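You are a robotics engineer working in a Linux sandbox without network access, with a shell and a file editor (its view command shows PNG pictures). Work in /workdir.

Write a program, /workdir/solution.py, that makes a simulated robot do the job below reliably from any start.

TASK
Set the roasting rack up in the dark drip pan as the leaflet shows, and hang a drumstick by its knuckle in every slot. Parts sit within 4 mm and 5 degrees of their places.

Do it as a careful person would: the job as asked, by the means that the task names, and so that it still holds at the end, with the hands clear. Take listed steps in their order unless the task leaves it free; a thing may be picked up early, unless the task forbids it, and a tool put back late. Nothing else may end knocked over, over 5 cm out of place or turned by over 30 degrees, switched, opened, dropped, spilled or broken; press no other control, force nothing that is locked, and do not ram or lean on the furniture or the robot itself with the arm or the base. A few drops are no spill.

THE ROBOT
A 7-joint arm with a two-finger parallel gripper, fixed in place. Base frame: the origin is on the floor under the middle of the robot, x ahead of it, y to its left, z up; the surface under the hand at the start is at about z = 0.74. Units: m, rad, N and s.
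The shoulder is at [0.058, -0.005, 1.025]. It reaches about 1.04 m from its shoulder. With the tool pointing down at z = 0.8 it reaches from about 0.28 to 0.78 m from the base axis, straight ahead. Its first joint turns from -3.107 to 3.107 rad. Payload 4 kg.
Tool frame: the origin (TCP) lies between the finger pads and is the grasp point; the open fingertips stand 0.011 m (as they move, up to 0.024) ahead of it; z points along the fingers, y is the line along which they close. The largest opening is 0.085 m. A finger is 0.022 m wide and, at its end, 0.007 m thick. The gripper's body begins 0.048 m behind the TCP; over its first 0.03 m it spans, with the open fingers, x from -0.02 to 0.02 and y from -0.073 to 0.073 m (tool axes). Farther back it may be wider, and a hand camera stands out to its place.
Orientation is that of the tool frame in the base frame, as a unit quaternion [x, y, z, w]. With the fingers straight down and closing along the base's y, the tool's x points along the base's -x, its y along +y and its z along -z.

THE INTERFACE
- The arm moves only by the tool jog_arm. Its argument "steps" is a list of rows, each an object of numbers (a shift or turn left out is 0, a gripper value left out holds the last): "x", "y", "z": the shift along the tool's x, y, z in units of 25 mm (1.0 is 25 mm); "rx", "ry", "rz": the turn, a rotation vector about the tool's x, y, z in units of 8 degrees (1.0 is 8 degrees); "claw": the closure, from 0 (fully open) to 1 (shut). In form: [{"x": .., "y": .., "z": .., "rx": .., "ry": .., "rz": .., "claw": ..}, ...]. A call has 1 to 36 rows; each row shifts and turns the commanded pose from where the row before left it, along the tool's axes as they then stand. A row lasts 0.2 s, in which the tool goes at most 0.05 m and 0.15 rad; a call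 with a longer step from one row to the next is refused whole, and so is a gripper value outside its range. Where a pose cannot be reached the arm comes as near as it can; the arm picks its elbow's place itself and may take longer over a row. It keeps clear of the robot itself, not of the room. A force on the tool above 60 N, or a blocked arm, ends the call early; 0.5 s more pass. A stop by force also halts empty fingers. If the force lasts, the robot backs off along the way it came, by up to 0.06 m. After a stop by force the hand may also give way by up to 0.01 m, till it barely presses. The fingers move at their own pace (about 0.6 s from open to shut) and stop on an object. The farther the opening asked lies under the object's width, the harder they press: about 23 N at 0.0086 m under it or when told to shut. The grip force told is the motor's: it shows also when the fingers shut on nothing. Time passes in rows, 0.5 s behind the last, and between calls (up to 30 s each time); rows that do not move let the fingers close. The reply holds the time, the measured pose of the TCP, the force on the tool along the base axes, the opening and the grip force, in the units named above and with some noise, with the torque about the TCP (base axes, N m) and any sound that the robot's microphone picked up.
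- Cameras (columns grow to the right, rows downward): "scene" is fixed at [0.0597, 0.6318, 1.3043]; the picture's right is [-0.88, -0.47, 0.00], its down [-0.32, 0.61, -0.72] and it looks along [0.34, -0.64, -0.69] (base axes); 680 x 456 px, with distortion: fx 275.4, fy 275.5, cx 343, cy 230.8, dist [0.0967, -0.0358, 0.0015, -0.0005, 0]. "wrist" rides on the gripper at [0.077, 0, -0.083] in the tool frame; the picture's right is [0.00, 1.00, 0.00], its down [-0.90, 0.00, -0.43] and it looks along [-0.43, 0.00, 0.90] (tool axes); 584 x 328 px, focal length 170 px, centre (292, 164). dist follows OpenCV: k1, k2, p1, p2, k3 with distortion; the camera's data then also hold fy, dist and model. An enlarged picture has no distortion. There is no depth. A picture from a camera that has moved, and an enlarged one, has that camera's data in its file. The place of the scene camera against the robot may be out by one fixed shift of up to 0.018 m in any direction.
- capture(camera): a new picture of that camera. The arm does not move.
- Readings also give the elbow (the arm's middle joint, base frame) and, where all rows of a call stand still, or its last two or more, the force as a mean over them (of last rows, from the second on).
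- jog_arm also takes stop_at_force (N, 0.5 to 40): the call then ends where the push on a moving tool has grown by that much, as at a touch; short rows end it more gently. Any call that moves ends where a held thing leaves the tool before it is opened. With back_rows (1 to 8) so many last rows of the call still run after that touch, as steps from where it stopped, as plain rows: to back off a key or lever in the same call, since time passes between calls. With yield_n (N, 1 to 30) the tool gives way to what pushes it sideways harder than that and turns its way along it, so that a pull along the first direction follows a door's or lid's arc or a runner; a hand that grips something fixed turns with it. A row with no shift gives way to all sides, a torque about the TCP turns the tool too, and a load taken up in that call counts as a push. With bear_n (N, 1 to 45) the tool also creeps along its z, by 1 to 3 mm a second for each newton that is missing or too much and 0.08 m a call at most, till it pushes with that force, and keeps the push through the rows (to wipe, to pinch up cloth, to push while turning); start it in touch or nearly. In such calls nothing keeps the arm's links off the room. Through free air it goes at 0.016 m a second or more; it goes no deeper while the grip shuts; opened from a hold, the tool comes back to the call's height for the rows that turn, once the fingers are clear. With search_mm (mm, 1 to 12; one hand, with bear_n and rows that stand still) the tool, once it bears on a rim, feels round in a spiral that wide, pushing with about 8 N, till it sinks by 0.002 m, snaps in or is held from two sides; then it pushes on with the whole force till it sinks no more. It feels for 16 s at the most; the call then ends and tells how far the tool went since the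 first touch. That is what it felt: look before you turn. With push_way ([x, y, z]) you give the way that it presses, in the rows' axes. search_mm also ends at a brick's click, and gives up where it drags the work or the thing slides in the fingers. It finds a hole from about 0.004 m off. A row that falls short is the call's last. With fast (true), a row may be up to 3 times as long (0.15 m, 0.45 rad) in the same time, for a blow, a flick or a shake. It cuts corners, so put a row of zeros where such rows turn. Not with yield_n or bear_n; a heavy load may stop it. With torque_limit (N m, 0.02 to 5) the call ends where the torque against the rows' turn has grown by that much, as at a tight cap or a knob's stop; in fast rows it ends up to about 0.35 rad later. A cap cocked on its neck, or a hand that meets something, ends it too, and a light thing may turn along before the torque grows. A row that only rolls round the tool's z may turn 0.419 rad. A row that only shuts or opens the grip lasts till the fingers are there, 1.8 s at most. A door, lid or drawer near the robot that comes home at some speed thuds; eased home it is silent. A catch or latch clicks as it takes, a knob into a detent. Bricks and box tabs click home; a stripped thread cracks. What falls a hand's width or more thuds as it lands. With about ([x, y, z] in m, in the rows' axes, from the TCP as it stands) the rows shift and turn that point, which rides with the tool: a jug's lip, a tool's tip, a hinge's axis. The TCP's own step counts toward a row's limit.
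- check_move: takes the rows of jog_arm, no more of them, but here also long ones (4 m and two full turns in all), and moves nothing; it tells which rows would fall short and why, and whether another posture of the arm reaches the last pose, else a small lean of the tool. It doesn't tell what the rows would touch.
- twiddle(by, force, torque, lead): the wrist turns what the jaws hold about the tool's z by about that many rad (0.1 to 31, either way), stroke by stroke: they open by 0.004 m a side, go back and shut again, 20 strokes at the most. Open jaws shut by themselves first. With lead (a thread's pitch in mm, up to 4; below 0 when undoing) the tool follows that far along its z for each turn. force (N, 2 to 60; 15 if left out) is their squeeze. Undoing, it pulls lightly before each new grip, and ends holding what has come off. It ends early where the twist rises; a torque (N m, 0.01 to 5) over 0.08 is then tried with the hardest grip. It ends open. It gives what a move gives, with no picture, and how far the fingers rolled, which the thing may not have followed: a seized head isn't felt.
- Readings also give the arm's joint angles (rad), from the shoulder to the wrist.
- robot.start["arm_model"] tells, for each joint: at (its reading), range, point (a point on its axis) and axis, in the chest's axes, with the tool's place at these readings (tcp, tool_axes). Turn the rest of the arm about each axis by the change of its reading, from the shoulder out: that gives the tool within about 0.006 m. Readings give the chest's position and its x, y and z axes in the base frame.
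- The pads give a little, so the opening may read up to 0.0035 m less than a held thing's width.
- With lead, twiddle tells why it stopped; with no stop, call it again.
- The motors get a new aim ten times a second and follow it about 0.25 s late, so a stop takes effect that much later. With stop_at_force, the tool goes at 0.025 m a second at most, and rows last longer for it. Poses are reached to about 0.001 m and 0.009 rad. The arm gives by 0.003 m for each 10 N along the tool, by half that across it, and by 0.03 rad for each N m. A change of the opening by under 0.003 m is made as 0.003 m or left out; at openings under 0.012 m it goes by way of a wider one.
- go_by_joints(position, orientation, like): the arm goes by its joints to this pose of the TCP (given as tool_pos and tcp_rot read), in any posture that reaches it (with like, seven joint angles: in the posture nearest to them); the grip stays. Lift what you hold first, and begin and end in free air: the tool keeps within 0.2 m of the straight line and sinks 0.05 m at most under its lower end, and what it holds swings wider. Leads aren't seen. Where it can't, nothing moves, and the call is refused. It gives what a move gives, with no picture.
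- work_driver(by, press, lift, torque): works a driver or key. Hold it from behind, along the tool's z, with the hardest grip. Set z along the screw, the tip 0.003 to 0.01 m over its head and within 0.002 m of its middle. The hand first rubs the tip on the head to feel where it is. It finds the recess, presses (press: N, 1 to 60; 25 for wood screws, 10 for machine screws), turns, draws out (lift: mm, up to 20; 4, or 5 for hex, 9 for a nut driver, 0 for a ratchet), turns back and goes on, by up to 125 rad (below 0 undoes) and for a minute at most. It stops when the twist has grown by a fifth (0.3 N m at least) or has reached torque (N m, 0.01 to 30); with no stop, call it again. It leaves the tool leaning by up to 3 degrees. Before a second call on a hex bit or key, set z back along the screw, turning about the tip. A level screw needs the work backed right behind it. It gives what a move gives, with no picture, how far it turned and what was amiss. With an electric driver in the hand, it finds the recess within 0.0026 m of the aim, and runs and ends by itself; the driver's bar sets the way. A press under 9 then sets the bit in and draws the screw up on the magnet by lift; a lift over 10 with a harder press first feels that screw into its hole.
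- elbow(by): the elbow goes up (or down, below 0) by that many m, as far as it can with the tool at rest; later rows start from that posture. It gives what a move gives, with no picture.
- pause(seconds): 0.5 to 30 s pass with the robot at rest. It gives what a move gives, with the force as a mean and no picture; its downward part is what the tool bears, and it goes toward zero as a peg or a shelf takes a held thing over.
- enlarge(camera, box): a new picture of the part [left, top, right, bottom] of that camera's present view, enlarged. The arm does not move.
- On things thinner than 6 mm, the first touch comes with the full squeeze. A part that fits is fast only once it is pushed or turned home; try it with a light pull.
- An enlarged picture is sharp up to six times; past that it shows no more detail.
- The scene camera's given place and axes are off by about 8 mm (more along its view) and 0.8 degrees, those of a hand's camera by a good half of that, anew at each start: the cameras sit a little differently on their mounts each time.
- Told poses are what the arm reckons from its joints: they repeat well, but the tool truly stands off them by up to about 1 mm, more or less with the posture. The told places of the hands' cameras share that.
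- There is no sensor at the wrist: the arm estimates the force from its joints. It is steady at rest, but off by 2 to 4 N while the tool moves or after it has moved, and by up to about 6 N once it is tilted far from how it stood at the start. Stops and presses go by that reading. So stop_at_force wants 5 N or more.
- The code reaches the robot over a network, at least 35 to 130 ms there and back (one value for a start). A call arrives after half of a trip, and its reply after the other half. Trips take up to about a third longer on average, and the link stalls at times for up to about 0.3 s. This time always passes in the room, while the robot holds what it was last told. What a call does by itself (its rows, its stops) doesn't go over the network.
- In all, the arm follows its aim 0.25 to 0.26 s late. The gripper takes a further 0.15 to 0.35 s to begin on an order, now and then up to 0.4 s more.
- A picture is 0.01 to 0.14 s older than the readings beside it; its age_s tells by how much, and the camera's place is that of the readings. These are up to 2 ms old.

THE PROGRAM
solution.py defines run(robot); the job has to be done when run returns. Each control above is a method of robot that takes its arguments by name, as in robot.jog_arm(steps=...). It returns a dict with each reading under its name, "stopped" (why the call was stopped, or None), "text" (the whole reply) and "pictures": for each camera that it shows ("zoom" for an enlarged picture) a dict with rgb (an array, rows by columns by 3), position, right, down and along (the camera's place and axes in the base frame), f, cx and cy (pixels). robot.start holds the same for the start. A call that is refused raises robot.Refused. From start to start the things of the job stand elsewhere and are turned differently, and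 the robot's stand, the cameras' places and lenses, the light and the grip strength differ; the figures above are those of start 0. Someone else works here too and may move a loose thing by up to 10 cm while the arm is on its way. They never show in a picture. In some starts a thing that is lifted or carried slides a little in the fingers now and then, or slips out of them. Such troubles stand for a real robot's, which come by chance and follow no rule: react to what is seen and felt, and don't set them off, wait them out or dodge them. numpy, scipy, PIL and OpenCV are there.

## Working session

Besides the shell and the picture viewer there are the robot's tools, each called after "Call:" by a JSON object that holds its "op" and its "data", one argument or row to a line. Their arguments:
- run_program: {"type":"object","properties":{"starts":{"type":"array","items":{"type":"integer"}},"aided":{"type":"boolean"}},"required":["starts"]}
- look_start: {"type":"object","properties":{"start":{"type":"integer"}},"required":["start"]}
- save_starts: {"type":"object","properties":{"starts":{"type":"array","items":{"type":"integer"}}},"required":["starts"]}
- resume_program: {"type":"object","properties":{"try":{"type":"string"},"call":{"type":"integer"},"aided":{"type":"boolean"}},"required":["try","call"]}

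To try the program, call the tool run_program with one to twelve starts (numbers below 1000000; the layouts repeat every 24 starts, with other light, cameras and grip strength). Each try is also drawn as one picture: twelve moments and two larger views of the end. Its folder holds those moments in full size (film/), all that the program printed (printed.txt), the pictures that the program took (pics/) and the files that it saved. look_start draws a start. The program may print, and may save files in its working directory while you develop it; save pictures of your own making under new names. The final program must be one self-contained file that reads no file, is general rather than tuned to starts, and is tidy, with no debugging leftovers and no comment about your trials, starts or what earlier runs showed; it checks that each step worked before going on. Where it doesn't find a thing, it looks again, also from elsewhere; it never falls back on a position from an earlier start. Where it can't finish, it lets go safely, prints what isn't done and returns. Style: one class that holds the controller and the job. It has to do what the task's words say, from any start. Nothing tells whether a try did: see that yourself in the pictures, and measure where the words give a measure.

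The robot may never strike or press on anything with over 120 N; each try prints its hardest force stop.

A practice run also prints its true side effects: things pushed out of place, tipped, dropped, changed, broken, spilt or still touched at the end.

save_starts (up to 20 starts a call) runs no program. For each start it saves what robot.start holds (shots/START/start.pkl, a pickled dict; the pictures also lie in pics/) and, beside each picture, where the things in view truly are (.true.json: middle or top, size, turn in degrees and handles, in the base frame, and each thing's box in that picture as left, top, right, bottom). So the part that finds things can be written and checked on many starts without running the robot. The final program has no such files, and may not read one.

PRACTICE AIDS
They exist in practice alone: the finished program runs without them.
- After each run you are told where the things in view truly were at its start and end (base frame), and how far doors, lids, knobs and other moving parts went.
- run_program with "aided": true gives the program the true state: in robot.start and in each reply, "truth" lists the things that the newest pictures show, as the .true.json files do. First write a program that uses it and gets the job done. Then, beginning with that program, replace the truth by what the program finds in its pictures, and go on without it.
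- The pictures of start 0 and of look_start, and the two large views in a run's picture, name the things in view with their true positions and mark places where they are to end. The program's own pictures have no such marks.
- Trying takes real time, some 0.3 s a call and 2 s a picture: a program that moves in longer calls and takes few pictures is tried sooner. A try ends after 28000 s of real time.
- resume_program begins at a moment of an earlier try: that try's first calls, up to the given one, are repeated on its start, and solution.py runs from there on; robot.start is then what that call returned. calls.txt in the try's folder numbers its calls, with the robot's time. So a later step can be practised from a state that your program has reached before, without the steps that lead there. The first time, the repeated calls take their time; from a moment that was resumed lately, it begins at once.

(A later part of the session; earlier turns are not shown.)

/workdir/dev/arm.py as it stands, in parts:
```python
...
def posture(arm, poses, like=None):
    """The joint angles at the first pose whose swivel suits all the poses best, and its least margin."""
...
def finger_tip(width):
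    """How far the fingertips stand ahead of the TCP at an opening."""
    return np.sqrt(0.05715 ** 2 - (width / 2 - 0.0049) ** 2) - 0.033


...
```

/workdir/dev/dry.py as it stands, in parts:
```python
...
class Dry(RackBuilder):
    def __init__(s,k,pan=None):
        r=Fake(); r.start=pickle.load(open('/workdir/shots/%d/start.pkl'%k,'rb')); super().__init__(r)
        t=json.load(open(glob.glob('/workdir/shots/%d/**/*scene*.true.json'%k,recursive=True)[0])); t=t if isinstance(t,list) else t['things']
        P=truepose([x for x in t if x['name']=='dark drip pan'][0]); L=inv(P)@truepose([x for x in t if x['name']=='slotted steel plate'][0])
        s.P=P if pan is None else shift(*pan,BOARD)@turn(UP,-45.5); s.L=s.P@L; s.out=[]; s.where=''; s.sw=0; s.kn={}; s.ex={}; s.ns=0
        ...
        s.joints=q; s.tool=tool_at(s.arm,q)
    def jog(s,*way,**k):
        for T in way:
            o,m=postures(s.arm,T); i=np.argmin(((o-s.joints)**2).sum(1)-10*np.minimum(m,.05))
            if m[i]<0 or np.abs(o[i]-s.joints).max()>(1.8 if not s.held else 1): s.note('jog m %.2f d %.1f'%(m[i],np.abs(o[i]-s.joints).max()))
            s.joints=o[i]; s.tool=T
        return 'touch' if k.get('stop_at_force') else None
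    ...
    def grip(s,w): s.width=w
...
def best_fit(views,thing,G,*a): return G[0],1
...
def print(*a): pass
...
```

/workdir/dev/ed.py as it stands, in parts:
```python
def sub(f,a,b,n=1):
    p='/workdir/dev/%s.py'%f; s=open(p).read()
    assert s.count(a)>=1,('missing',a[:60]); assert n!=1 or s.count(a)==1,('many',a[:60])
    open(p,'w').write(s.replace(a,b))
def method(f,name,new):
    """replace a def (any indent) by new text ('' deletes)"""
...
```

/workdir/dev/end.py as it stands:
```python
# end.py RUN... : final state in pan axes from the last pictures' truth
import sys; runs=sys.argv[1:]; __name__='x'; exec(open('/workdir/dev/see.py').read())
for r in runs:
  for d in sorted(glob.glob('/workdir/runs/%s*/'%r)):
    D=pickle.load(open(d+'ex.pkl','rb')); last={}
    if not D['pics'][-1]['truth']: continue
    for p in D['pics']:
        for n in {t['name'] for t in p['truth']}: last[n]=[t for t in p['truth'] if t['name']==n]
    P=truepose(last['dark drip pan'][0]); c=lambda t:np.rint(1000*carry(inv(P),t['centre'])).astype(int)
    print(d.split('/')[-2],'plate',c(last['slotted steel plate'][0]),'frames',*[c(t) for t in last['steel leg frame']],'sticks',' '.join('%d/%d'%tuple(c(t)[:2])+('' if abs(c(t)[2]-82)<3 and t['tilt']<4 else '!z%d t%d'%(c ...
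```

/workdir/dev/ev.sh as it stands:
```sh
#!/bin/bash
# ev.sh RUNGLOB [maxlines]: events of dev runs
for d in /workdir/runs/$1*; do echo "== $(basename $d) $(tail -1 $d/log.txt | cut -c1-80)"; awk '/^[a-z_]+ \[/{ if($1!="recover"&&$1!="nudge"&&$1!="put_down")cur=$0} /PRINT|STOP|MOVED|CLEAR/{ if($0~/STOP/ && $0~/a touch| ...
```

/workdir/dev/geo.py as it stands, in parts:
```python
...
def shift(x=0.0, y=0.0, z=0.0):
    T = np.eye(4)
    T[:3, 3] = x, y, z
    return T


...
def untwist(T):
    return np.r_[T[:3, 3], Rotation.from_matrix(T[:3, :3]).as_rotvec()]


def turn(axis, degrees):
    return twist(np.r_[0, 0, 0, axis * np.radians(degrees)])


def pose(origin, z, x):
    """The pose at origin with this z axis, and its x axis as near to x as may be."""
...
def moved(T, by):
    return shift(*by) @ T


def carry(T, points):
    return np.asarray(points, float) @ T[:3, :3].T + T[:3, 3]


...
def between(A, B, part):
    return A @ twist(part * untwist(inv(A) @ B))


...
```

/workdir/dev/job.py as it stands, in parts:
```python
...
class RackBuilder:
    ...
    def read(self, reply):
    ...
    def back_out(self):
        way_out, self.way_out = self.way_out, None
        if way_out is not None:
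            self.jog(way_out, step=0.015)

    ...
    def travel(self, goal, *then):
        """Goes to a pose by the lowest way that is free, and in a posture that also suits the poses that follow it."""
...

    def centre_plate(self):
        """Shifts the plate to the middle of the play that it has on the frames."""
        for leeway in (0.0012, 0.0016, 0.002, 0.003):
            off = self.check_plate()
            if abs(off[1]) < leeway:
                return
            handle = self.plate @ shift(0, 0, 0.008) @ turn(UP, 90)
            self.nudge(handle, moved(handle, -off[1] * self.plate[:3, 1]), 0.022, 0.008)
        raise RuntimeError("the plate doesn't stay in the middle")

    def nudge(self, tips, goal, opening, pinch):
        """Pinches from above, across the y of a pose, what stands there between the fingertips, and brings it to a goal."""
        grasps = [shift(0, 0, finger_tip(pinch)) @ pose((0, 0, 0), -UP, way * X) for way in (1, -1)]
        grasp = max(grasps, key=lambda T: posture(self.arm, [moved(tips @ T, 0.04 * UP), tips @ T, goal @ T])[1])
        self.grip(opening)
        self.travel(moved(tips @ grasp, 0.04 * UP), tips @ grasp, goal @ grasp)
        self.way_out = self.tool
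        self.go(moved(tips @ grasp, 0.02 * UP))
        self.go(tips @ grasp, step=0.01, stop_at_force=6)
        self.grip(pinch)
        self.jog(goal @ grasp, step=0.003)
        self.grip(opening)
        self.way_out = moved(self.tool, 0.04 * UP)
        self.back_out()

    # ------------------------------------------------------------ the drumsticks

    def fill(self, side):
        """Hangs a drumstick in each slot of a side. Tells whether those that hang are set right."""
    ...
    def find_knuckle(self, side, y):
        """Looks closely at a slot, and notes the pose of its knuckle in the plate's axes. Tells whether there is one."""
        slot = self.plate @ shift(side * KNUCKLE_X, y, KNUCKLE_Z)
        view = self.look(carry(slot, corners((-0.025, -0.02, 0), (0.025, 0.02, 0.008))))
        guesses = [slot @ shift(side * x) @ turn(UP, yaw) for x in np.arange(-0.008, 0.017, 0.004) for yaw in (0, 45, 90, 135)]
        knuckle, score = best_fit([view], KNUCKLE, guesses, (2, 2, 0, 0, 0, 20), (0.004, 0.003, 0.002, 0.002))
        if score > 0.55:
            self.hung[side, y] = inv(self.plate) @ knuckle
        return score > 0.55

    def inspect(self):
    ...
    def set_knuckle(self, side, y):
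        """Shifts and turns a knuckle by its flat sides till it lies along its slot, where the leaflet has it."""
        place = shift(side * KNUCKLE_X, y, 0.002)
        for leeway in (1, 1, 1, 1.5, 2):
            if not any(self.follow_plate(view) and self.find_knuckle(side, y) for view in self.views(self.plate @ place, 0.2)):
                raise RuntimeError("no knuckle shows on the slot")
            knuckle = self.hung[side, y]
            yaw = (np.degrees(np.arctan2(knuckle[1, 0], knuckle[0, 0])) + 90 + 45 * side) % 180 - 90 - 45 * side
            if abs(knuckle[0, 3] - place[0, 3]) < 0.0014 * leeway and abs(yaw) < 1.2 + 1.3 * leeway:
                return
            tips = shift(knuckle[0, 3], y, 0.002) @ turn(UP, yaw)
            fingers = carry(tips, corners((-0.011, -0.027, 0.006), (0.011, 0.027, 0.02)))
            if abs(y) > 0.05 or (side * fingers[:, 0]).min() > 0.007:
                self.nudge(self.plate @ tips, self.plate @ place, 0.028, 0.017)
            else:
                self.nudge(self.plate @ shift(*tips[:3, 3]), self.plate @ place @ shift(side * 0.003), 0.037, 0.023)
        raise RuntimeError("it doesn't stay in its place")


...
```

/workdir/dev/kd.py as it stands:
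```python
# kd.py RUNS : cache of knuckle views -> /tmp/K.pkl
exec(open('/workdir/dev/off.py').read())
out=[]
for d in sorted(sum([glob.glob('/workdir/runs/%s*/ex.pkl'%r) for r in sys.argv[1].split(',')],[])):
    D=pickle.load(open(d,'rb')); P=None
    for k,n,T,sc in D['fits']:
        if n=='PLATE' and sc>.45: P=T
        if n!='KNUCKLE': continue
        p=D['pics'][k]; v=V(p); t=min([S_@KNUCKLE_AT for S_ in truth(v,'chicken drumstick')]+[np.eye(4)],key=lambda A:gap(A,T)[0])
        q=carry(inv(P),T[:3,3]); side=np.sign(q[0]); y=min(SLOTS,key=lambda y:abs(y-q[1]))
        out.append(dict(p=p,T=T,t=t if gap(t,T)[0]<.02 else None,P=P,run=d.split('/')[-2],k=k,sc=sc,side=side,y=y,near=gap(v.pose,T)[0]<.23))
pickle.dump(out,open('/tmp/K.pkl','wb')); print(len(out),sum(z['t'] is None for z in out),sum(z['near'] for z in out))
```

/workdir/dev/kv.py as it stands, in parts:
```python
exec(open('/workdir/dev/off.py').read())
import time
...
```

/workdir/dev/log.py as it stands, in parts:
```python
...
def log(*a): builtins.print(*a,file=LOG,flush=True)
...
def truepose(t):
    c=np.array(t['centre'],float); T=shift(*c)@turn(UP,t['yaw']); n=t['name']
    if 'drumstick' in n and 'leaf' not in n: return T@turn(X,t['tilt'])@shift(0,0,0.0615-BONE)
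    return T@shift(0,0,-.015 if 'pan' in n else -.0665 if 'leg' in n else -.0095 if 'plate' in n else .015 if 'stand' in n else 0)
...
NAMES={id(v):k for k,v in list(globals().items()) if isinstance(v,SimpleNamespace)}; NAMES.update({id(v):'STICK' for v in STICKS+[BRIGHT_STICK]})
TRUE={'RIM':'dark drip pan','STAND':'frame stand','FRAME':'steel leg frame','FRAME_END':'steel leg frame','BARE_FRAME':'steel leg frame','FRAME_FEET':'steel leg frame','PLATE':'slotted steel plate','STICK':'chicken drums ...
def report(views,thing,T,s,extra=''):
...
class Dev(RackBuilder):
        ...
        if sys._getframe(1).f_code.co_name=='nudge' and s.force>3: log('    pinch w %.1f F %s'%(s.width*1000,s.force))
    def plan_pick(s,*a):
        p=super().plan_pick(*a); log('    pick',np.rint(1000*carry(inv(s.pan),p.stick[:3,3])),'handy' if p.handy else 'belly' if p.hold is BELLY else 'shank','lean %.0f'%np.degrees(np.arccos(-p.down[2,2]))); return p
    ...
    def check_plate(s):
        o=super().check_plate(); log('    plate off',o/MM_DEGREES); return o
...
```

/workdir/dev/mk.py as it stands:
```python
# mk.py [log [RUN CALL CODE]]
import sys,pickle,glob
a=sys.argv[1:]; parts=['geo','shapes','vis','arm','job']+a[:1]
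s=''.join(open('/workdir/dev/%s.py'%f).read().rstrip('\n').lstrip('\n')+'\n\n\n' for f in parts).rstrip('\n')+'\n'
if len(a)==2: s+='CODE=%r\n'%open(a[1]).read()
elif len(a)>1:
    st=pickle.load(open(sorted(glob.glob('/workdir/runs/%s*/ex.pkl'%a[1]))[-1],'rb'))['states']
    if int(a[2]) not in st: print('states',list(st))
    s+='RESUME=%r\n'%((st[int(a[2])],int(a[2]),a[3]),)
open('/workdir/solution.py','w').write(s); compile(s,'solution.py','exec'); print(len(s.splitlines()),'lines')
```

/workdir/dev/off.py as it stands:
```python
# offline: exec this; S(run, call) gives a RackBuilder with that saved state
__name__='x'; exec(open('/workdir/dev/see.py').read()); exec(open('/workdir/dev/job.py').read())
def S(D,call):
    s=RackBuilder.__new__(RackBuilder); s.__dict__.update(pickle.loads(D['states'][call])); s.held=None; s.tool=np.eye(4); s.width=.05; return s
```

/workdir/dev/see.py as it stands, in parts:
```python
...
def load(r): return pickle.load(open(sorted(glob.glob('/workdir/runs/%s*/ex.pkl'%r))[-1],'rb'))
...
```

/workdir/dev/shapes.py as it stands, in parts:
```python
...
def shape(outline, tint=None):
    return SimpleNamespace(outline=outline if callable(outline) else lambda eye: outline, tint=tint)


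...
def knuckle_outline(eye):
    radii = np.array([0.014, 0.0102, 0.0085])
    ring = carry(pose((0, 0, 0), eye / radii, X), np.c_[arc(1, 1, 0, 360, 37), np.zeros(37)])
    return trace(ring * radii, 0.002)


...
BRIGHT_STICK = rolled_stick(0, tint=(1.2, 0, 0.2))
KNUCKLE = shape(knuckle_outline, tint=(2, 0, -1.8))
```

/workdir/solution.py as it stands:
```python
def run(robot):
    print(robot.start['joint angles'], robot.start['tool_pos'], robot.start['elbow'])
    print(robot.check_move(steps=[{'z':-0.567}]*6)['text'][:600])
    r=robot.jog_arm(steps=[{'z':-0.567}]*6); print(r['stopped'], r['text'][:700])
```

```bash
cd /workdir; python - <<'E'
import sys; sys.path.insert(0,'/workdir/dev'); from ed import *
sub('dev/shapes.py','np.array([0.014, 0.0102, 0.0085])','np.array([0.0143, 0.00965, 0.0085])')
sub('dev/shapes.py','KNUCKLE = shape(knuckle_outline, tint=(2, 0, -1.8))','KNUCKLE = shape(knuckle_outline, tint=(-0.3, 1.4, 0.5))')
sub('dev/job.py','''        knuckle, score = best_fit([view], KNUCKLE, guesses, (2, 2, 0, 0, 0, 20), (0.004, 0.003, 0.002, 0.002))
        if score > 0.55:
            self.hung[side, y] = inv(self.plate) @ knuckle
        return score > 0.55
''','''        spread = (2, 2, 0, 0, 0, 20)
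        knuckle, score = best_fit([view], KNUCKLE, guesses, spread, (0.004, 0.003, 0.002, 0.0015))
        if score < 0.43:
            return False
        guesses = [knuckle @ turn(UP, yaw) for yaw in (0, -6, 6)]
        self.hung[side, y] = inv(self.plate) @ best_fit([view], KNUCKLE, guesses, spread, (0.001, 0.0007, 0.0005))[0]
        return True
''')
sub('dev/job.py','abs(yaw) < 1.2 + 1.3 * leeway','abs(yaw) < 1 + leeway')
E
cat dev/ed.py; python dev/end.py 029; python dev/mk.py log
```

```text
def sub(f,a,b,n=1):
    p='/workdir/dev/%s.py'%f; s=open(p).read()
    assert s.count(a)>=1,('missing',a[:60]); assert n!=1 or s.count(a)==1,('many',a[:60])
    open(p,'w').write(s.replace(a,b))
def method(f,name,new):
    """replace a def (any indent) by new text ('' deletes)"""
    import re
    p='/workdir/dev/%s.py'%f; s=open(p).read()
    m=re.search(r'^( *)def %s\('%name,s,re.M); ind=m.group(1)
    e=re.search(r'\n+(?=^ {0,%d}\S)'%len(ind),s[m.end():],re.M); end=m.end()+e.start() if e else len(s)
    if new: s=s[:m.start()]+new.strip('\n')+s[end:]
    else: s=s[:m.start()]+s[end:].lstrip('\n')
    open(p,'w').write(s)
029_start32 plate [  0   0 138] frames [  -1 -122   70] [  1 122  70] sticks -35/84 -35/28 -36/-28 -37/-84 37/84 35/27 36/-29 34/-84
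029_start33 plate [  0   0 138] frames [  -1 -122   70] [  1 122  70] sticks -36/84 -35/28 -37/-28 -38/-83 36/84 37/28 37/-28 37/-83
029_start35 plate [  0   1 138] frames [  1 122  70] [   0 -123   70] sticks -37/85 -35/31 -37/-25 -36/-83 37/86 35/30 35/-27 35/-82
029_start48 plate [100  -8  36] frames [  -2 -122   70] [  0 122  70] sticks -189/33!z18 t96 -188/-37!z18 t96 -194/-110!z18 t96 197/108!z19 t92 38/79!z33 t76 198/37!z19 t93 191/-40!z19 t92 197/-111!z19 t93
029_start49 plate [  0   0 138] frames [  -1 -122   70] [  0 123  70] sticks -37/84 -37/27 -37/-29 -37/-84 35/84 36/28 34/-30 35/-85
029_start50 plate [ -1   2 138] frames [   1 -122   70] [ -1 122  70] sticks -38/86 -38/30 -37/-27 -36/-83 35/86 36/30 37/-26 36/-82
029_start52 plate [  1   2 138] frames [   1 -122   70] [  0 122  70] sticks -37/86 -37/28 -35/-26 -35/-83 35/86 36/30 36/-26 36/-82
029_start53 plate [ -1   1 138] frames [   0 -121   70] [ -1 122  70] sticks -37/84 -37/28 -36/-28 -37/-84 35/85 35/29 36/-28 36/-84
029_start58 plate [ -1   1 138] frames [   0 -122   70] [ -1 122  70] sticks -37/86 -36/29 -37/-26 -37/-83 35/85 35/30 36/-27 35/-83
1533 linesTraceback (most recent call last):
  File "<stdin>", line 2, in <module>
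  File "/workdir/dev/ed.py", line 2, in sub
    p='/workdir/dev/%s.py'%f; s=open(p).read()
                                ~~~~^^^
FileNotFoundError: [Errno 2] No such file or directory: '/workdir/dev/dev/shapes.py.py'
```

```bash
cd /workdir; python - <<'E'
import sys; sys.path.insert(0,'/workdir/dev'); from ed import *
sub('shapes','np.array([0.014, 0.0102, 0.0085])','np.array([0.0143, 0.00965, 0.0085])')
sub('shapes','KNUCKLE = shape(knuckle_outline, tint=(2, 0, -1.8))','KNUCKLE = shape(knuckle_outline, tint=(-0.3, 1.4, 0.5))')
sub('job','''        knuckle, score = best_fit([view], KNUCKLE, guesses, (2, 2, 0, 0, 0, 20), (0.004, 0.003, 0.002, 0.002))
        if score > 0.55:
            self.hung[side, y] = inv(self.plate) @ knuckle
        return score > 0.55
''','''        spread = (2, 2, 0, 0, 0, 20)
        knuckle, score = best_fit([view], KNUCKLE, guesses, spread, (0.004, 0.003, 0.002, 0.0015))
        if score < 0.43:
            return False
        guesses = [knuckle @ turn(UP, yaw) for yaw in (0, -6, 6)]
        self.hung[side, y] = inv(self.plate) @ best_fit([view], KNUCKLE, guesses, spread, (0.001, 0.0007, 0.0005))[0]
        return True
''')
sub('job','abs(yaw) < 1.2 + 1.3 * leeway','abs(yaw) < 1 + leeway')
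E
python dev/mk.py log; for d in runs/029_start{35,50,52,53,58} runs/026_start2{6,7}; do echo $d; grep -B2 "plate off" $d/log.txt | grep -v '^--' | tail -3; done
```

```text
1536 lines
runs/029_start35
    fit 146 PLATE check_plate 0.78 [-0.5  0.2  1.1  0.1  0.1 -0.3] 
    fit 146 RIM check_plate 0.89 [-0.1  0.8 -0.1  0.   0.  -0.3] 
    plate off [-0.4  0.9  0.7  0.1  0.1  0. ]
runs/029_start50
    fit 162 PLATE check_plate 0.70 [-1.2 -0.4  0.9 -0.   0.2 -0.5] 
    fit 162 RIM check_plate 0.91 [-1.2  0.1 -0.   0.   0.   0.5] 
    plate off [-0.8  1.6  0.4 -0.   0.2  0. ]
runs/029_start52
    fit 141 PLATE check_plate 0.70 [-0.1 -0.7  0.9 -0.1  0.1  0.4] 
    fit 141 RIM check_plate 0.92 [ 0.6 -0.1 -0.2  0.   0.   0.1] 
    plate off [-0.   1.6  0.6 -0.1  0.1  0.3]
runs/029_start53
    fit 132 PLATE check_plate 0.70 [-0.  -0.4  0.9  0.1  0.1 -0.4] 
    fit 132 RIM check_plate 0.94 [-0.5  0.3  0.2  0.   0.   0.2] 
    plate off [-0.3  0.   0.3  0.1  0.1  0.4]
runs/029_start58
    fit 121 PLATE check_plate 0.68 [ 0.5  0.4  0.7  0.1  0.1 -0.1] 
    fit 121 RIM check_plate 0.81 [ 0.   0.7 -0.1  0.   0.   0. ] 
    plate off [-0.2  0.4  0.3  0.1  0.1 -0.1]
runs/026_start26
    fit 134 PLATE check_plate 0.64 [-0.4  0.2  1.   0.   0.2  0.3] 
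    fit 134 RIM check_plate 0.00 [-0.3  0.4 -0.   0.   0.   0.6] 
    plate off [-0.  -0.2  0.5  0.   0.2 -0.3]
runs/026_start27
    fit 147 PLATE check_plate 0.68 [ 0.2 -0.1  1.1  0.1 -0.  -0.3] 
    fit 147 RIM check_plate 0.00 [ 0.8  0.1  0.1  0.   0.  -0.2] 
    plate off [ 0.8 -1.5  0.5  0.1 -0.  -0.1]
```

```bash
cd /workdir; for d in runs/029_start{32,33,35,49,50,52,53,58} runs/026_start{26,27,28,29,31}; do echo -n "$(basename $d): "; awk '/^centre_plate/{printf " | "} /plate off/{gsub(/[\[\]]/," "); printf "%s,%s ",$3,$4}' $d/log.txt; echo; done; grep -A14 "^centre_plate" runs/029_start50/log.txt | tail -16
```

```text
029_start32:  | -0.4,-0.8  | -0.3,-0.7 
029_start33:  | -0.1,-0.1  | -0.2,0.3 
029_start35:  | 0.5,1.2 -0.6,0.7  | -0.4,0.9 
029_start49:  | -0.2,-0.1  | -0.1,-0.5 
029_start50:  | -0.5,0.8  | -0.5,1.3 -0.8,1.6 
029_start52:  | -0.1,1.5 -0.2,1.2  | -0.1,1.2 -0.,1.6 
029_start53:  | 0.2,1.6 -0.1,2. -0.,-0.6  | -0.3,0. 
029_start58:  | 0.,0.6  | -0.2,0.4 
026_start26:  | -0.1,-0.5  | -0.,-0.2 
026_start27:  | 0.1,-0.7  | 0.1,-1.3 0.3,-1.9 0.8,-1.5 
026_start28:  | 0.,0.4  |  | 0.5,-2. 0.5,-2.5 0.6,-2.3 0.5,-2.6 
026_start29:  | -0.7,-0.1  | -0.5,-0.4 
026_start31:  | 0.2,-0.8  | 0.1,-0.6 
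--
centre_plate [] t=1172 call=665
    fit 160 PLATE check_plate 0.71 [-1.4 -0.   0.9 -0.   0.2 -0.4] 
    fit 160 RIM check_plate 0.95 [-1.   0.1 -0.   0.   0.   0.5] 
    plate off [-0.5  1.3  0.4 -0.   0.2  0.1]
nudge [0.022, 0.008] t=1198 call=674
    pinch w 12.0 F 18.9
    fit 162 PLATE check_plate 0.70 [-1.2 -0.4  0.9 -0.   0.2 -0.5] 
    fit 162 RIM check_plate 0.91 [-1.2  0.1 -0.   0.   0.   0.5] 
    plate off [-0.8  1.6  0.4 -0.   0.2  0. ]
    fit 163 PLATE follow_plate 0.95 [-0.9 -0.2  1.5  0.   0.  -0.5] 
    fit 164 KNUCKLE find_knuckle 1.00 [-0.7  0.   0.5  0.   0.   1.9] 
    fit 165 KNUCKLE find_knuckle 1.00 [-1.  -0.3  0.5  0.   0.   0.7] 
    fit 166 KNUCKLE find_knuckle 1.00 [-1.3 -0.3  0.5  0.   0.  -0. ] 
    fit 167 KNUCKLE find_knuckle 0.97 [-1.1 -0.   0.5  0.   0.   0. ] 
    fit 168 KNUCKLE find_knuckle 0.92 [-0.9 -0.2  0.5  0.   0.   1.5] 
```

```bash
cd /workdir; cat > /tmp/b.py <<'E'
exec(open('/workdir/dev/off.py').read())
for r in ('029_start50','029_start52','029_start53','026_start28','026_start27'):
    D=load(r); print(r); last=None; P=None
    for k,p in enumerate(D['pics']):
        T={n:[t for t in p['truth'] if t['name']==n] for n in ('dark drip pan','slotted steel plate','steel leg frame')}
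        if T['dark drip pan']: P=truepose(T['dark drip pan'][0])
        if not T['slotted steel plate'] or T['slotted steel plate'][0]['centre'][2]<.885 or T['slotted steel plate'][0]['centre'][2]>.892: continue
        if p['who']=='check_plate' :
            s='%s %s'%(1000*carry(inv(P),T['slotted steel plate'][0]['centre'])[:2],[(round(1000*carry(inv(P),t['centre'])[1],1),t['tilt']) for t in T['steel leg frame']])
            if s!=last: print('  ',k,p['call'],s.replace('np.float64',''))
            last=s
print(T['slotted steel plate'])
E
python /tmp/b.py
```

```text
029_start50
   24 79 [-0.05  1.41] [((-122.4), 0), ((121.6), 0)]
   159 667 [-0.05  1.41] [((-121.6), 0), ((122.4), 0)]
   161 684 [-0.78  2.1 ] [((-122.4), 0), ((122.4), 0)]
029_start52
   24 80 [-0.05  2.83] [((-122.3), 0), ((122.3), 0)]
   26 97 [-0.02  1.41] [((-122.3), 0), ((122.3), 0)]
   138 585 [-0.02  1.41] [((-121.6), 0), ((122.3), 0)]
   140 602 [0.67 2.13] [((-121.6), 0), ((122.3), 0)]
029_start53
   24 79 [-0.74  2.11] [((-122.3), 0), ((121.6), 0)]
   28 113 [-0.  0.] [((-121.6), 0), ((121.6), 1)]
   131 510 [-0.72  0.69] [((-120.9), 0), ((121.6), 0)]
026_start28
   26 83 [-0.02  1.41] [((-121.6), 0), ((122.3), 0)]
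   137 525 [0.67 2.13] [((-121.6), 0), ((122.3), 0)]
   152 578 [1.39 1.44] [((-121.6), 0), ((122.3), 0)]
   154 595 [0.69 0.72] [((-121.6), 0), ((122.3), 0)]
026_start27
   24 82 [0. 0.] [((121.7), 0), ((-120.9), 1)]
   142 569 [ 0.72 -0.69] [((121.7), 0), ((-121.7), 0)]
   144 586 [ 0.72 -0.69] [((121.0), 0), ((-122.3), 0)]
   146 603 [ 1.44 -1.39] [((121.7), 0), ((-122.3), 0)]
[{'name': 'slotted steel plate', 'centre': [0.548, 0.344, 0.89], 'size': [0.11, 0.27, 0.025], 'yaw': -46.0, 'tilt': 0, 'foot_top_z': [0.878, 0.903]}]
```

```bash
cd /workdir; python - <<'E'
import sys; sys.path.insert(0,'/workdir/dev'); from ed import *
sub('job','''        self.grip(pinch)
        self.jog(goal @ grasp, step=0.003)
        self.grip(opening)
''','''        self.grip(pinch)
        aim = goal @ grasp @ shift((inv(tips @ grasp) @ self.tool)[0, 3])
        self.jog(aim, step=0.003)
        for _ in range(2):
            short = (inv(self.tool) @ aim)[0, 3]
            if abs(short) > 0.0003:
                self.jog(self.tool @ shift(short))
        self.grip(opening)
''')
sub('log','''    def plan_pick(s,*a):''','''    def jog(s,*way,**k):
        A=s.tool; r=super().jog(*way,**k); f=sys._getframe(1)
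        if 'nudge' in (f.f_code.co_name,f.f_back.f_code.co_name): log('      jog',untwist(inv(A)@way[-1])/MM_DEGREES,'miss',untwist(inv(way[-1])@s.tool)/MM_DEGREES)
        return r
    def plan_pick(s,*a):''')
E
python dev/mk.py log
```

```text
1545 lines
```

Call:
{"op": "run_program", "data": {
  "starts": [48,50],
  "aided": true
}}

```text
start 48: the program ran to its end; ended at 904 s after 516 calls; force stops 0; side effects: none; picture: runs/031_start48/film.png
truly, at the start (base frame, m): dark drip pan middle [0.513, 0.179, 0.767], turned -45.0 degrees; steel leg frame middle [0.751, -0.078, 0.824], turned -45.0 degrees; steel leg frame middle [0.808, -0.022, 0.824], turned -45.0 degrees; slotted steel plate middle [0.221, 0.439, 0.764], turned -60.0 degrees; chicken drumstick middle [0.298, 0.239, 0.77], turned 48.0 degrees; chicken drumstick middle [0.354, 0.287, 0.77], turned 45.0 degrees; chicken drumstick middle [0.403, 0.337, 0.77], turned 40.0 degrees; chicken drumstick middle [0.463, 0.391, 0.77], turned 44.0 degrees; chicken drumstick middle [0.573, -0.037, 0.77], turned -140.0 degrees; chicken drumstick middle [0.617, 0.017, 0.77], turned -134.0 degrees; chicken drumstick middle [0.678, 0.067, 0.77], turned -136.0 degrees; chicken drumstick middle [0.728, 0.118, 0.77], turned -131.0 degrees; green cutting board middle [0.513, 0.179, 0.746], turned -45.0 degrees
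truly, at the end (base frame, m): dark drip pan middle [0.513, 0.18, 0.767], turned -45.0 degrees; steel leg frame middle [0.426, 0.094, 0.822], turned -45.0 degrees; steel leg frame middle [0.599, 0.266, 0.822], turned -45.0 degrees; slotted steel plate middle [0.514, 0.181, 0.89], turned -45.0 degrees; chicken drumstick middle [0.428, 0.149, 0.834], turned -45.0 degrees; chicken drumstick middle [0.467, 0.188, 0.834], turned -45.0 degrees; chicken drumstick middle [0.508, 0.227, 0.834], turned -45.0 degrees; chicken drumstick middle [0.549, 0.266, 0.834], turned -44.0 degrees; chicken drumstick middle [0.479, 0.097, 0.834], turned -45.0 degrees; chicken drumstick middle [0.518, 0.137, 0.834], turned -45.0 degrees; chicken drumstick middle [0.558, 0.176, 0.834], turned -46.0 degrees; chicken drumstick middle [0.599, 0.213, 0.834], turned -46.0 degrees; green cutting board middle [0.513, 0.179, 0.746], turned -45.0 degrees; drumstick rack leaflet middle [0.725, 0.387, 0.873], turned -42.0 degrees; frame stand middle [0.78, -0.049, 0.767], turned -45.0 degrees
Done: the rack stands and eight drumsticks hang in it.

start 50: the program ran to its end; ended at 846 s after 484 calls; force stops 0; side effects: none; picture: runs/031_start50/film.png
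truly, at the start (base frame, m): dark drip pan middle [0.558, 0.204, 0.767], turned -47.0 degrees; steel leg frame middle [0.79, -0.058, 0.824], turned -47.0 degrees; steel leg frame middle [0.849, -0.003, 0.824], turned -47.0 degrees; slotted steel plate middle [0.277, 0.532, 0.764], turned 25.0 degrees; chicken drumstick middle [0.345, 0.269, 0.77], turned 46.0 degrees; chicken drumstick middle [0.401, 0.315, 0.77], turned 44.0 degrees; chicken drumstick middle [0.452, 0.365, 0.77], turned 39.0 degrees; chicken drumstick middle [0.512, 0.417, 0.77], turned 43.0 degrees; chicken drumstick middle [0.614, -0.013, 0.77], turned -141.0 degrees; chicken drumstick middle [0.659, 0.04, 0.77], turned -135.0 degrees; chicken drumstick middle [0.721, 0.089, 0.77], turned -137.0 degrees; chicken drumstick middle [0.772, 0.138, 0.77], turned -133.0 degrees; frame stand middle [0.821, -0.029, 0.767], turned -47.0 degrees; green cutting board middle [0.558, 0.204, 0.746], turned -47.0 degrees
truly, at the end (base frame, m): dark drip pan middle [0.558, 0.205, 0.767], turned -47.0 degrees; steel leg frame middle [0.469, 0.122, 0.822], turned -47.0 degrees; steel leg frame middle [0.647, 0.289, 0.822], turned -47.0 degrees; slotted steel plate middle [0.557, 0.206, 0.89], turned -47.0 degrees; chicken drumstick middle [0.471, 0.175, 0.834], turned -46.0 degrees; chicken drumstick middle [0.512, 0.213, 0.834], turned -46.0 degrees; chicken drumstick middle [0.553, 0.252, 0.834], turned -47.0 degrees; chicken drumstick middle [0.594, 0.291, 0.834], turned -47.0 degrees; chicken drumstick middle [0.521, 0.123, 0.834], turned -47.0 degrees; chicken drumstick middle [0.562, 0.16, 0.834], turned -46.0 degrees; chicken drumstick middle [0.602, 0.199, 0.834], turned -46.0 degrees; chicken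 drumstick middle [0.643, 0.238, 0.834], turned -47.0 degrees; green cutting board middle [0.558, 0.204, 0.746], turned -47.0 degrees; frame stand middle [0.821, -0.029, 0.767], turned -47.0 degrees; drumstick rack leaflet middle [0.764, 0.472, 0.873], turned -32.0 degrees
Done: the rack stands and eight drumsticks hang in it.
```

```bash
cd /workdir; python dev/end.py 031; dev/ev.sh 031; grep -E "^nudge|jog|plate off|pinch|^centre" runs/031_start48/log.txt | head -44;  grep -E "^nudge|jog|plate off|pinch|^centre" runs/031_start50/log.txt | grep -A8 centre; grep -c ^nudge runs/031*/log.txt
```

```text
031_start48 plate [  0   1 138] frames [  -1 -122   70] [  0 122  70] sticks -35/86 -37/30 -38/-27 -38/-82 37/84 35/29 34/-27 35/-83
031_start50 plate [ -1   0 138] frames [   0 -122   70] [ -1 122  70] sticks -38/85 -38/28 -37/-28 -37/-84 34/85 34/28 36/-28 35/-83
== 031_start48 END t=902 calls=516 pics=129 real=692 cpu=74
seat_plate [] t=130 call=69: STOP 140.3 row 6: the force on the tool changed by as much as was asked | 
centre_plate [] t=832 call=480: PRINT Done: the rack stands and eight drumsticks hang in it. | 

== 031_start50 END t=844 calls=484 pics=127 real=662 cpu=73
seat_frame [-1.0] t=96 call=48: STOP 107.5 row 8: the force on the tool changed by as much as was asked | 
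seat_plate [] t=134 call=69: STOP 140.3 row 6: the force on the tool changed by as much as was asked | 
centre_plate [] t=815 call=465: PRINT Done: the rack stands and eight drumsticks hang in it. | 

centre_plate [] t=143 call=79
    plate off [-0.   1.6  0.  -0.1  0.3 -0.2]
nudge [0.022, 0.008] t=168 call=88
      jog [ 0.3 -0.2 20.1  0.1  0.  -0. ] miss [ 0.1 -0.3 -0.3 -0.1 -0.   0. ]
      jog [-0.1  0.2 20.3  0.1  0.  -0. ] miss [ 0.1 -0.5  0.4  0.3  0.1  0. ]
    pinch w 12.0 F 17.8
      jog [-1.6 -0.4 -0.6 -0.5 -0.1 -0. ] miss [0.8 0.1 0.5 0.  0.  0. ]
      jog [-0.8 -0.   0.   0.   0.  -0. ] miss [-0.4 -0.3 -0.2  0.   0.   0.1]
      jog [ 0.4 -0.   0.   0.   0.  -0. ] miss [-0.4 -0.   0.   0.   0.  -0. ]
      jog [  0.  -0. -40.   0.   0.  -0.] miss [-0.  -0.1 -0.6 -0.1 -0.  -0. ]
    plate off [-0.3  1.3 -0.  -0.1  0.3 -0.2]
nudge [0.028, 0.017] t=265 call=137
      jog [-0.1  0.3 19.8 -0.2 -0.1  0.1] miss [ 0.   0.5 -0.  -0.3 -0.2 -0.1]
      jog [ 0.  -0.6 20.   0.3  0.2  0.1] miss [ 0.  -0.4 -0.2  0.2  0.1  0. ]
    pinch w 21.6 F 15.5
      jog [  0.2   0.2   0.1  -0.1   0.1 101.6] miss [-0.6  0.4 -0.  -0.1 -0.1  0.1]
      jog [ 0.6  0.   0.  -0.   0.   0. ] miss [ 0.6 -0.6  0.2 -0.   0.   0. ]
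      jog [-0.6  0.   0.  -0.   0.   0. ] miss [ 0.8 -0.  -0.  -0.   0.   0. ]
      jog [ -0.    0.1 -40.   -0.    0.    0. ] miss [ 0.8  0.2 -0.7  0.   0.1  0. ]
nudge [0.028, 0.017] t=285 call=150
      jog [ 0.3  0.2 19.8 -0.  -0.1 -0.2] miss [ 0.7  0.8 -0.3 -0.2 -0.1 -0.3]
      jog [-0.7 -0.8 20.3  0.2  0.1  0.3] miss [-0.7 -0.1  0.7  0.2  0.1  0.2]
    pinch w 21.6 F 15.3
      jog [ 2.   0.3 -0.3 -0.2 -0.2 -0.7] miss [ 0.2 -0.8 -0.  -0.2 -0.1 -0.3]
      jog [ -0.    0.1 -40.   -0.   -0.   -0. ] miss [ 0.1  0.4 -0.4 -0.  -0.  -0. ]
nudge [0.028, 0.017] t=365 call=193
      jog [-0.1 -0.5 19.9  0.1  0.2  0.1] miss [-0.1 -1.1 -0.1 -0.1 -0.2 -0.1]
      jog [ 0.2  1.1 20.1  0.1  0.2  0.1] miss [-0.1  0.3  0.5 -0.2  0.3  0.4]
    pinch w 21.6 F 15.6
      jog [-0.3  2.2 -0.4 -0.2 -0.4 98.6] miss [ 0.1 -0.6  0.5  0.2 -0.2 -0.2]
      jog [ -0.1  -0.1 -40.   -0.   -0.   -0. ] miss [ 0.3  0.4 -0.1 -0.  -0.  -0. ]
nudge [0.028, 0.017] t=384 call=204
      jog [-0.2 -0.2 19.9  0.1 -0.   0. ] miss [-0.1 -0.5 -0.4 -0.1  0.  -0. ]
      jog [ 0.1  0.5 20.4  0.1 -0.   0. ] miss [-0.1  0.7  0.4 -0.1  0.  -0. ]
    pinch w 21.6 F 15.3
      jog [ 1.8 -0.7 -0.3 -0.3 -0.2 -0.1] miss [-0.3 -0.1  0.1 -0.1  0.   0.1]
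      jog [ -0.2  -0.  -40.    0.    0.    0. ] miss [ 0.1 -0.1 -0.3  0.1 -0.  -0. ]
nudge [0.028, 0.017] t=468 call=247
      jog [-0.4 -0.2 19.7 -0.   0.3 -0. ] miss [-0.5 -0.3 -0.6 -0.1 -0.1  0. ]
      jog [ 0.5  0.3 20.6  0.1  0.1 -0. ] miss [ 0.1 -0.   0.4  0.1 -0.1  0. ]
    pinch w 21.6 F 15.6
      jog [ -1.    2.4  -0.2  -0.5  -0.2 100.9] miss [0.3 0.  0.4 0.  0.1 0.3]
      jog [  0.1  -0.  -40.    0.    0.   -0. ] miss [-0.2  0.8 -0.3  0.   0.  -0. ]
nudge [0.028, 0.017] t=534 call=284
centre_plate [] t=143 call=77
    plate off [-1.2 -0.2  0.9 -0.1  0.2 -0.1]
nudge [0.028, 0.017] t=229 call=114
      jog [-0.3  0.5 19.3 -0.2  0.   0. ] miss [ 0.1  0.6 -0.6  0.1  0.1 -0. ]
      jog [-0.1 -0.6 20.6 -0.1 -0.1  0. ] miss [-0.8 -0.2  0.4  0.2 -0.  -0. ]
    pinch w 22.1 F 11.3
      jog [ -0.7   2.    0.    0.6  -0.1 128.1] miss [-0.2 -0.2 -0.2  0.5  0.  -0.1]
      jog [ -0.1  -0.3 -40.    0.   -0.   -0. ] miss [ 0.6 -0.3 -0.5  0.   0.1 -0. ]
nudge [0.028, 0.017] t=296 call=151
--
centre_plate [] t=815 call=465
    plate off [-1.  -0.2  0.7 -0.   0.2 -0.1]
runs/031_start48/log.txt:14
runs/031_start50/log.txt:13
```

```bash
cd /workdir; python - <<'E'
import sys; sys.path.insert(0,'/workdir/dev'); from ed import *
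method('job','centre_plate','''
    def centre_plate(self):
        """Shifts the plate to the middle of its play. The frames rock along, so it has to come there from well aside."""
        handle = shift(0, 0, 0.008) @ turn(UP, 90)
        for leeway in (0.0013, 0.0016, 0.002, 0.003):
            off = self.check_plate()
            if np.linalg.norm(off[:2]) < leeway:
                return
            middle = self.plate @ shift(*-off[:2])
            self.nudge([T @ handle for T in (self.plate, middle @ shift(0, np.sign(off[1]) * 0.003), middle)], 0.022, 0.008)
        raise RuntimeError("the plate doesn't stay in the middle")
''')
method('job','nudge','''
    def nudge(self, way, opening, pinch):
        """Pinches from above, across the y of the first of some poses, what stands there, and takes it through the others."""
        grasps = [shift(0, 0, finger_tip(pinch)) @ pose((0, 0, 0), -UP, ahead * X) for ahead in (1, -1)]
        ways = [[moved(way[0] @ grasp, 0.04 * UP)] + [T @ grasp for T in way] for grasp in grasps]
        over, first, *rest = max(ways, key=lambda poses: posture(self.arm, poses)[1])
        self.grip(opening)
        self.travel(over, first, *rest)
        self.way_out = self.tool
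        self.go(between(over, first, 0.5))
        self.go(first, step=0.01, stop_at_force=6)
        self.grip(pinch)
        aside = shift((inv(first) @ self.tool)[0, 3])
        self.jog(*(T @ aside for T in rest), step=0.001)
        self.grip(opening)
        self.way_out = moved(self.tool, 0.04 * UP)
        self.back_out()
''')
sub('job','self.nudge(self.plate @ tips, self.plate @ place, 0.028, 0.017)','self.nudge([self.plate @ tips, self.plate @ place], 0.028, 0.017)')
sub('job','self.nudge(self.plate @ shift(*tips[:3, 3]), self.plate @ place @ shift(side * 0.003), 0.037, 0.023)','self.nudge([self.plate @ shift(*tips[:3, 3]), self.plate @ place @ shift(side * 0.003)], 0.037, 0.023)')
s=open('dev/log.py').read(); a=s.index('    def jog(s'); b=s.index('    def plan_pick'); open('dev/log.py','w').write(s[:a]+s[b:])
E
python dev/mk.py log 029_start50 665 "
for d in (0.002,-0.002,0.0025):
    s.check_plate(); h=shift(0,0,.008)@turn(UP,90); s.nudge([s.plate@h,s.pan@PLATE_SEAT@shift(0.001,d)@h],.022,.008); s.centre_plate()
"
```

```text
1540 lines
```

Call:
{"op": "resume_program", "data": {
  "try": "029_start50",
  "call": 665,
  "aided": true
}}

```text
start 50: the program ran to its end; ended at 1621 s after 193 calls; force stops 0; side effects: none; picture: runs/032_start50/film.png
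truly, at the start (base frame, m): dark drip pan middle [0.558, 0.204, 0.767], turned -47.0 degrees; steel leg frame middle [0.79, -0.058, 0.824], turned -47.0 degrees; steel leg frame middle [0.849, -0.003, 0.824], turned -47.0 degrees; slotted steel plate middle [0.277, 0.532, 0.764], turned 25.0 degrees; chicken drumstick middle [0.345, 0.269, 0.77], turned 46.0 degrees; chicken drumstick middle [0.401, 0.315, 0.77], turned 44.0 degrees; chicken drumstick middle [0.452, 0.365, 0.77], turned 39.0 degrees; chicken drumstick middle [0.512, 0.417, 0.77], turned 43.0 degrees; chicken drumstick middle [0.614, -0.013, 0.77], turned -141.0 degrees; chicken drumstick middle [0.659, 0.04, 0.77], turned -135.0 degrees; chicken drumstick middle [0.721, 0.089, 0.77], turned -137.0 degrees; chicken drumstick middle [0.772, 0.138, 0.77], turned -133.0 degrees; frame stand middle [0.821, -0.029, 0.767], turned -47.0 degrees; green cutting board middle [0.558, 0.204, 0.746], turned -47.0 degrees
truly, at the end (base frame, m): dark drip pan middle [0.558, 0.205, 0.767], turned -47.0 degrees; steel leg frame middle [0.469, 0.122, 0.822], turned -47.0 degrees; steel leg frame middle [0.646, 0.29, 0.822], turned -47.0 degrees; slotted steel plate middle [0.558, 0.207, 0.89], turned -47.0 degrees; chicken drumstick middle [0.473, 0.175, 0.834], turned -49.0 degrees; chicken drumstick middle [0.512, 0.214, 0.834], turned -44.0 degrees; chicken drumstick middle [0.554, 0.253, 0.834], turned -48.0 degrees; chicken drumstick middle [0.595, 0.291, 0.834], turned -44.0 degrees; chicken drumstick middle [0.522, 0.124, 0.834], turned -45.0 degrees; chicken drumstick middle [0.563, 0.161, 0.834], turned -45.0 degrees; chicken drumstick middle [0.604, 0.2, 0.834], turned -49.0 degrees; chicken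 drumstick middle [0.644, 0.239, 0.834], turned -47.0 degrees; green cutting board middle [0.558, 0.204, 0.746], turned -47.0 degrees; frame stand middle [0.821, -0.029, 0.767], turned -47.0 degrees
```

```bash
cd /workdir; grep -E "^nudge|plate off|^centre|PRINT" runs/032_start50/log.txt | sed 's/t=.*//' | tr '\n' ' ' | sed 's/centre/\ncentre/g; s/  */ /g'; cat > /tmp/b.py <<'E'
exec(open('/workdir/dev/off.py').read())
for r in sys.argv[1:]:
    D=load(r); print(r); last=None; P=None
    for k,p in enumerate(D['pics']):
        T={n:[t for t in p['truth'] if t['name']==n] for n in ('dark drip pan','slotted steel plate','steel leg frame')}
        if T['dark drip pan']: P=truepose(T['dark drip pan'][0])
        if not T['slotted steel plate'] or T['slotted steel plate'][0]['centre'][2]<.885 or T['slotted steel plate'][0]['centre'][2]>.892: continue
        if p['who']=='check_plate' and k%2:
            s='%s %s'%(1000*carry(inv(P),T['slotted steel plate'][0]['centre'])[:2],[(round(1000*carry(inv(P),t['centre'])[1],1),t['tilt']) for t in T['steel leg frame']])
            print('  ',k,p['call'],s.replace('np.float64',''))
E
python /tmp/b.py 032_start50
```

```text
 plate off [-0.5 1.5 0.3 -0. 0.1 0. ] nudge [0.022, 0.008] 
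centre_plate [] plate off [-1.1 1.1 0.6 -0.1 0.3 -0. ] nudge [0.022, 0.008] plate off [-1. 1.5 0.5 -0.1 0.2 0. ] nudge [0.022, 0.008] plate off [-1. 1.6 0.4 -0. 0.2 -0. ] plate off [-1. 1.6 0.7 -0.1 0.2 -0. ] nudge [0.022, 0.008] 
centre_plate [] plate off [-1. 1.8 0.6 -0.1 0.2 -0.1] nudge [0.022, 0.008] plate off [-1. 1.3 0.6 -0. 0.3 -0. ] nudge [0.022, 0.008] plate off [-1. 1.3 0.6 -0. 0.2 -0.1] plate off [-1.1 1.2 0.5 -0.1 0.2 -0. ] nudge [0.022, 0.008] 
centre_plate [] plate off [-1. 1.5 0.7 -0.1 0.3 -0.1] nudge [0.022, 0.008] plate off [-1.2 1.3 0.7 -0.1 0.3 -0. ] nudge [0.022, 0.008] plate off [-1.1 1.5 0.3 -0. 0.2 0. ] 032_start50
   1 674 [-0.05  1.41] [((-121.6), 0), ((122.4), 0)]
   3 691 [-1.46  1.36] [((-122.4), 0), ((121.6), 0)]
   5 708 [-0.78  2.1 ] [((-122.4), 0), ((121.6), 0)]
   7 725 [-1.46  1.36] [((-122.4), 0), ((121.6), 0)]
   9 739 [-1.46  1.36] [((-122.4), 0), ((121.6), 0)]
   11 757 [-0.78  2.1 ] [((-121.7), 0), ((123.1), 0)]
   13 774 [-1.46  1.36] [((-122.4), 0), ((121.6), 0)]
   15 791 [-1.46  1.36] [((-122.4), 0), ((121.6), 0)]
   17 805 [-1.46  1.36] [((-122.4), 0), ((121.6), 0)]
   19 823 [-1.46  1.36] [((-121.7), 0), ((122.3), 0)]
   21 841 [-1.46  1.36] [((-121.7), 0), ((121.6), 0)]
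   23 858 [-1.46  1.36] [((-121.7), 0), ((122.3), 0)]
```

```bash
cd /workdir; python dev/mk.py log 029_start50 665 "
h=shift(0,0,.008)@turn(UP,90); s.check_plate(); g=shift(0,0,finger_tip(.008))@pose((0,0,0),-UP,X); gs=[g,g@turn(UP,180)]
g=max(gs,key=lambda g:posture(s.arm,[s.plate@h@g])[1]); T=s.plate@h@g
s.grip(.022); s.travel(moved(T,.04*UP),T); s.go(T,step=.01); R=s.pan[:3,:3]
def rep(n):
    r=s.robot.capture(camera='scene'); t=[t for t in r['truth'] if t['name'] in('slotted steel plate','steel leg frame','dark drip pan')]
    log('REP',n,'tool',1000*carry(inv(s.pan),s.tool[:3,3]),'F',R.T@r['wrist_force'],*[1000*carry(inv(s.pan),x['centre'])[:2] for x in t])
rep('open'); s.grip(.008); rep('shut')
for d in (-1,-2,-3,-4,-5,-3,-1):
    s.jog(moved(T,d/1000*R[:,1]),step=.001); rep(d)
s.grip(.022); rep('open'); s.go(moved(s.tool,.04*UP)); s.check_plate()
"
```

```text
1540 lines
```

Call:
{"op": "resume_program", "data": {
  "try": "029_start50",
  "call": 665,
  "aided": true
}}

```text
start 50: the program ran to its end; ended at 1207 s after 13 calls; force stops 0; side effects: none; picture: runs/033_start50/film.png
truly, at the start (base frame, m): dark drip pan middle [0.558, 0.204, 0.767], turned -47.0 degrees; steel leg frame middle [0.79, -0.058, 0.824], turned -47.0 degrees; steel leg frame middle [0.849, -0.003, 0.824], turned -47.0 degrees; slotted steel plate middle [0.277, 0.532, 0.764], turned 25.0 degrees; chicken drumstick middle [0.345, 0.269, 0.77], turned 46.0 degrees; chicken drumstick middle [0.401, 0.315, 0.77], turned 44.0 degrees; chicken drumstick middle [0.452, 0.365, 0.77], turned 39.0 degrees; chicken drumstick middle [0.512, 0.417, 0.77], turned 43.0 degrees; chicken drumstick middle [0.614, -0.013, 0.77], turned -141.0 degrees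; chicken drumstick middle [0.659, 0.04, 0.77], turned -135.0 degrees; chicken drumstick middle [0.721, 0.089, 0.77], turned -137.0 degrees; chicken drumstick middle [0.772, 0.138, 0.77], turned -133.0 degrees; frame stand middle [0.821, -0.029, 0.767], turned -47.0 degrees; green cutting board middle [0.558, 0.204, 0.746], turned -47.0 degrees
truly, at the end (base frame, m): dark drip pan middle [0.558, 0.205, 0.767], turned -47.0 degrees; steel leg frame middle [0.47, 0.121, 0.822], turned -47.0 degrees; steel leg frame middle [0.647, 0.289, 0.822], turned -47.0 degrees; slotted steel plate middle [0.559, 0.206, 0.89], turned -46.0 degrees; chicken drumstick middle [0.474, 0.174, 0.834], turned -49.0 degrees; chicken drumstick middle [0.513, 0.213, 0.834], turned -44.0 degrees; chicken drumstick middle [0.554, 0.252, 0.834], turned -48.0 degrees; chicken drumstick middle [0.595, 0.29, 0.834], turned -44.0 degrees; chicken drumstick middle [0.523, 0.123, 0.834], turned -45.0 degrees; chicken drumstick middle [0.565, 0.16, 0.834], turned -45.0 degrees; chicken drumstick middle [0.605, 0.199, 0.834], turned -49.0 degrees; chicken drumstick middle [0.645, 0.238, 0.834], turned -47.0 degrees; green cutting board middle [0.558, 0.204, 0.746], turned -47.0 degrees; drumstick rack leaflet middle [0.764, 0.472, 0.873], turned -32.0 degrees; frame stand middle [0.821, -0.029, 0.767], turned -47.0 degrees
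Traceback (most recent call last):
  File "solution.py", line 1531, in run
    s.robot=Proxy(robot); s.robot.n=RESUME[1]; s.held=s.way_out=None; s.parted_at=np.eye(4); s.built=True; s.upset=False; s.patience=30; s.__dict__.update(pickle.loads(RESUME[0])); s.read(robot.start); exec(RESUME[2],dict(globals(),s=s))
                                                                                                                                                                                                          ~~~~^^^^^^^^^^^^^^^^^^^^^^^^^^^^^^^
  File "<string>", line 8, in <module>
  File "<string>", line 7, in rep
KeyError: 'wrist_force'
```

```bash
cd /workdir; grep -E "REP|plate off" runs/033_start50/log.txt
```

```text
    plate off [-0.4  1.4  0.5 -0.1  0.3  0. ]
```

```bash
cd /workdir; python - <<'E'
s=open('/workdir/solution.py').read()
s=s.replace("R.T@r['wrist_force']","R.T@s.robot.pause(seconds=.5)['wrist_force']")
open('/workdir/solution.py','w').write(s)
E
```

```text
(no output)
```

Call:
{"op": "resume_program", "data": {
  "try": "029_start50",
  "call": 665,
  "aided": true
}}

```text
start 50: the program ran to its end; ended at 1254 s after 51 calls; force stops 0; side effects: none; picture: runs/034_start50/film.png
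truly, at the start (base frame, m): dark drip pan middle [0.558, 0.204, 0.767], turned -47.0 degrees; steel leg frame middle [0.79, -0.058, 0.824], turned -47.0 degrees; steel leg frame middle [0.849, -0.003, 0.824], turned -47.0 degrees; slotted steel plate middle [0.277, 0.532, 0.764], turned 25.0 degrees; chicken drumstick middle [0.345, 0.269, 0.77], turned 46.0 degrees; chicken drumstick middle [0.401, 0.315, 0.77], turned 44.0 degrees; chicken drumstick middle [0.452, 0.365, 0.77], turned 39.0 degrees; chicken drumstick middle [0.512, 0.417, 0.77], turned 43.0 degrees; chicken drumstick middle [0.614, -0.013, 0.77], turned -141.0 degrees; chicken drumstick middle [0.659, 0.04, 0.77], turned -135.0 degrees; chicken drumstick middle [0.721, 0.089, 0.77], turned -137.0 degrees; chicken drumstick middle [0.772, 0.138, 0.77], turned -133.0 degrees; frame stand middle [0.821, -0.029, 0.767], turned -47.0 degrees; green cutting board middle [0.558, 0.204, 0.746], turned -47.0 degrees
truly, at the end (base frame, m): dark drip pan middle [0.558, 0.205, 0.767], turned -47.0 degrees; steel leg frame middle [0.469, 0.122, 0.822], turned -47.0 degrees; steel leg frame middle [0.646, 0.29, 0.822], turned -47.0 degrees; slotted steel plate middle [0.558, 0.207, 0.89], turned -47.0 degrees; chicken drumstick middle [0.473, 0.175, 0.834], turned -49.0 degrees; chicken drumstick middle [0.512, 0.214, 0.834], turned -44.0 degrees; chicken drumstick middle [0.553, 0.253, 0.834], turned -48.0 degrees; chicken drumstick middle [0.594, 0.291, 0.834], turned -44.0 degrees; chicken drumstick middle [0.522, 0.123, 0.834], turned -45.0 degrees; chicken drumstick middle [0.564, 0.161, 0.834], turned -45.0 degrees; chicken drumstick middle [0.604, 0.2, 0.834], turned -49.0 degrees; chicken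 drumstick middle [0.644, 0.238, 0.834], turned -47.0 degrees; green cutting board middle [0.558, 0.204, 0.746], turned -47.0 degrees; frame stand middle [0.821, -0.029, 0.767], turned -47.0 degrees
```

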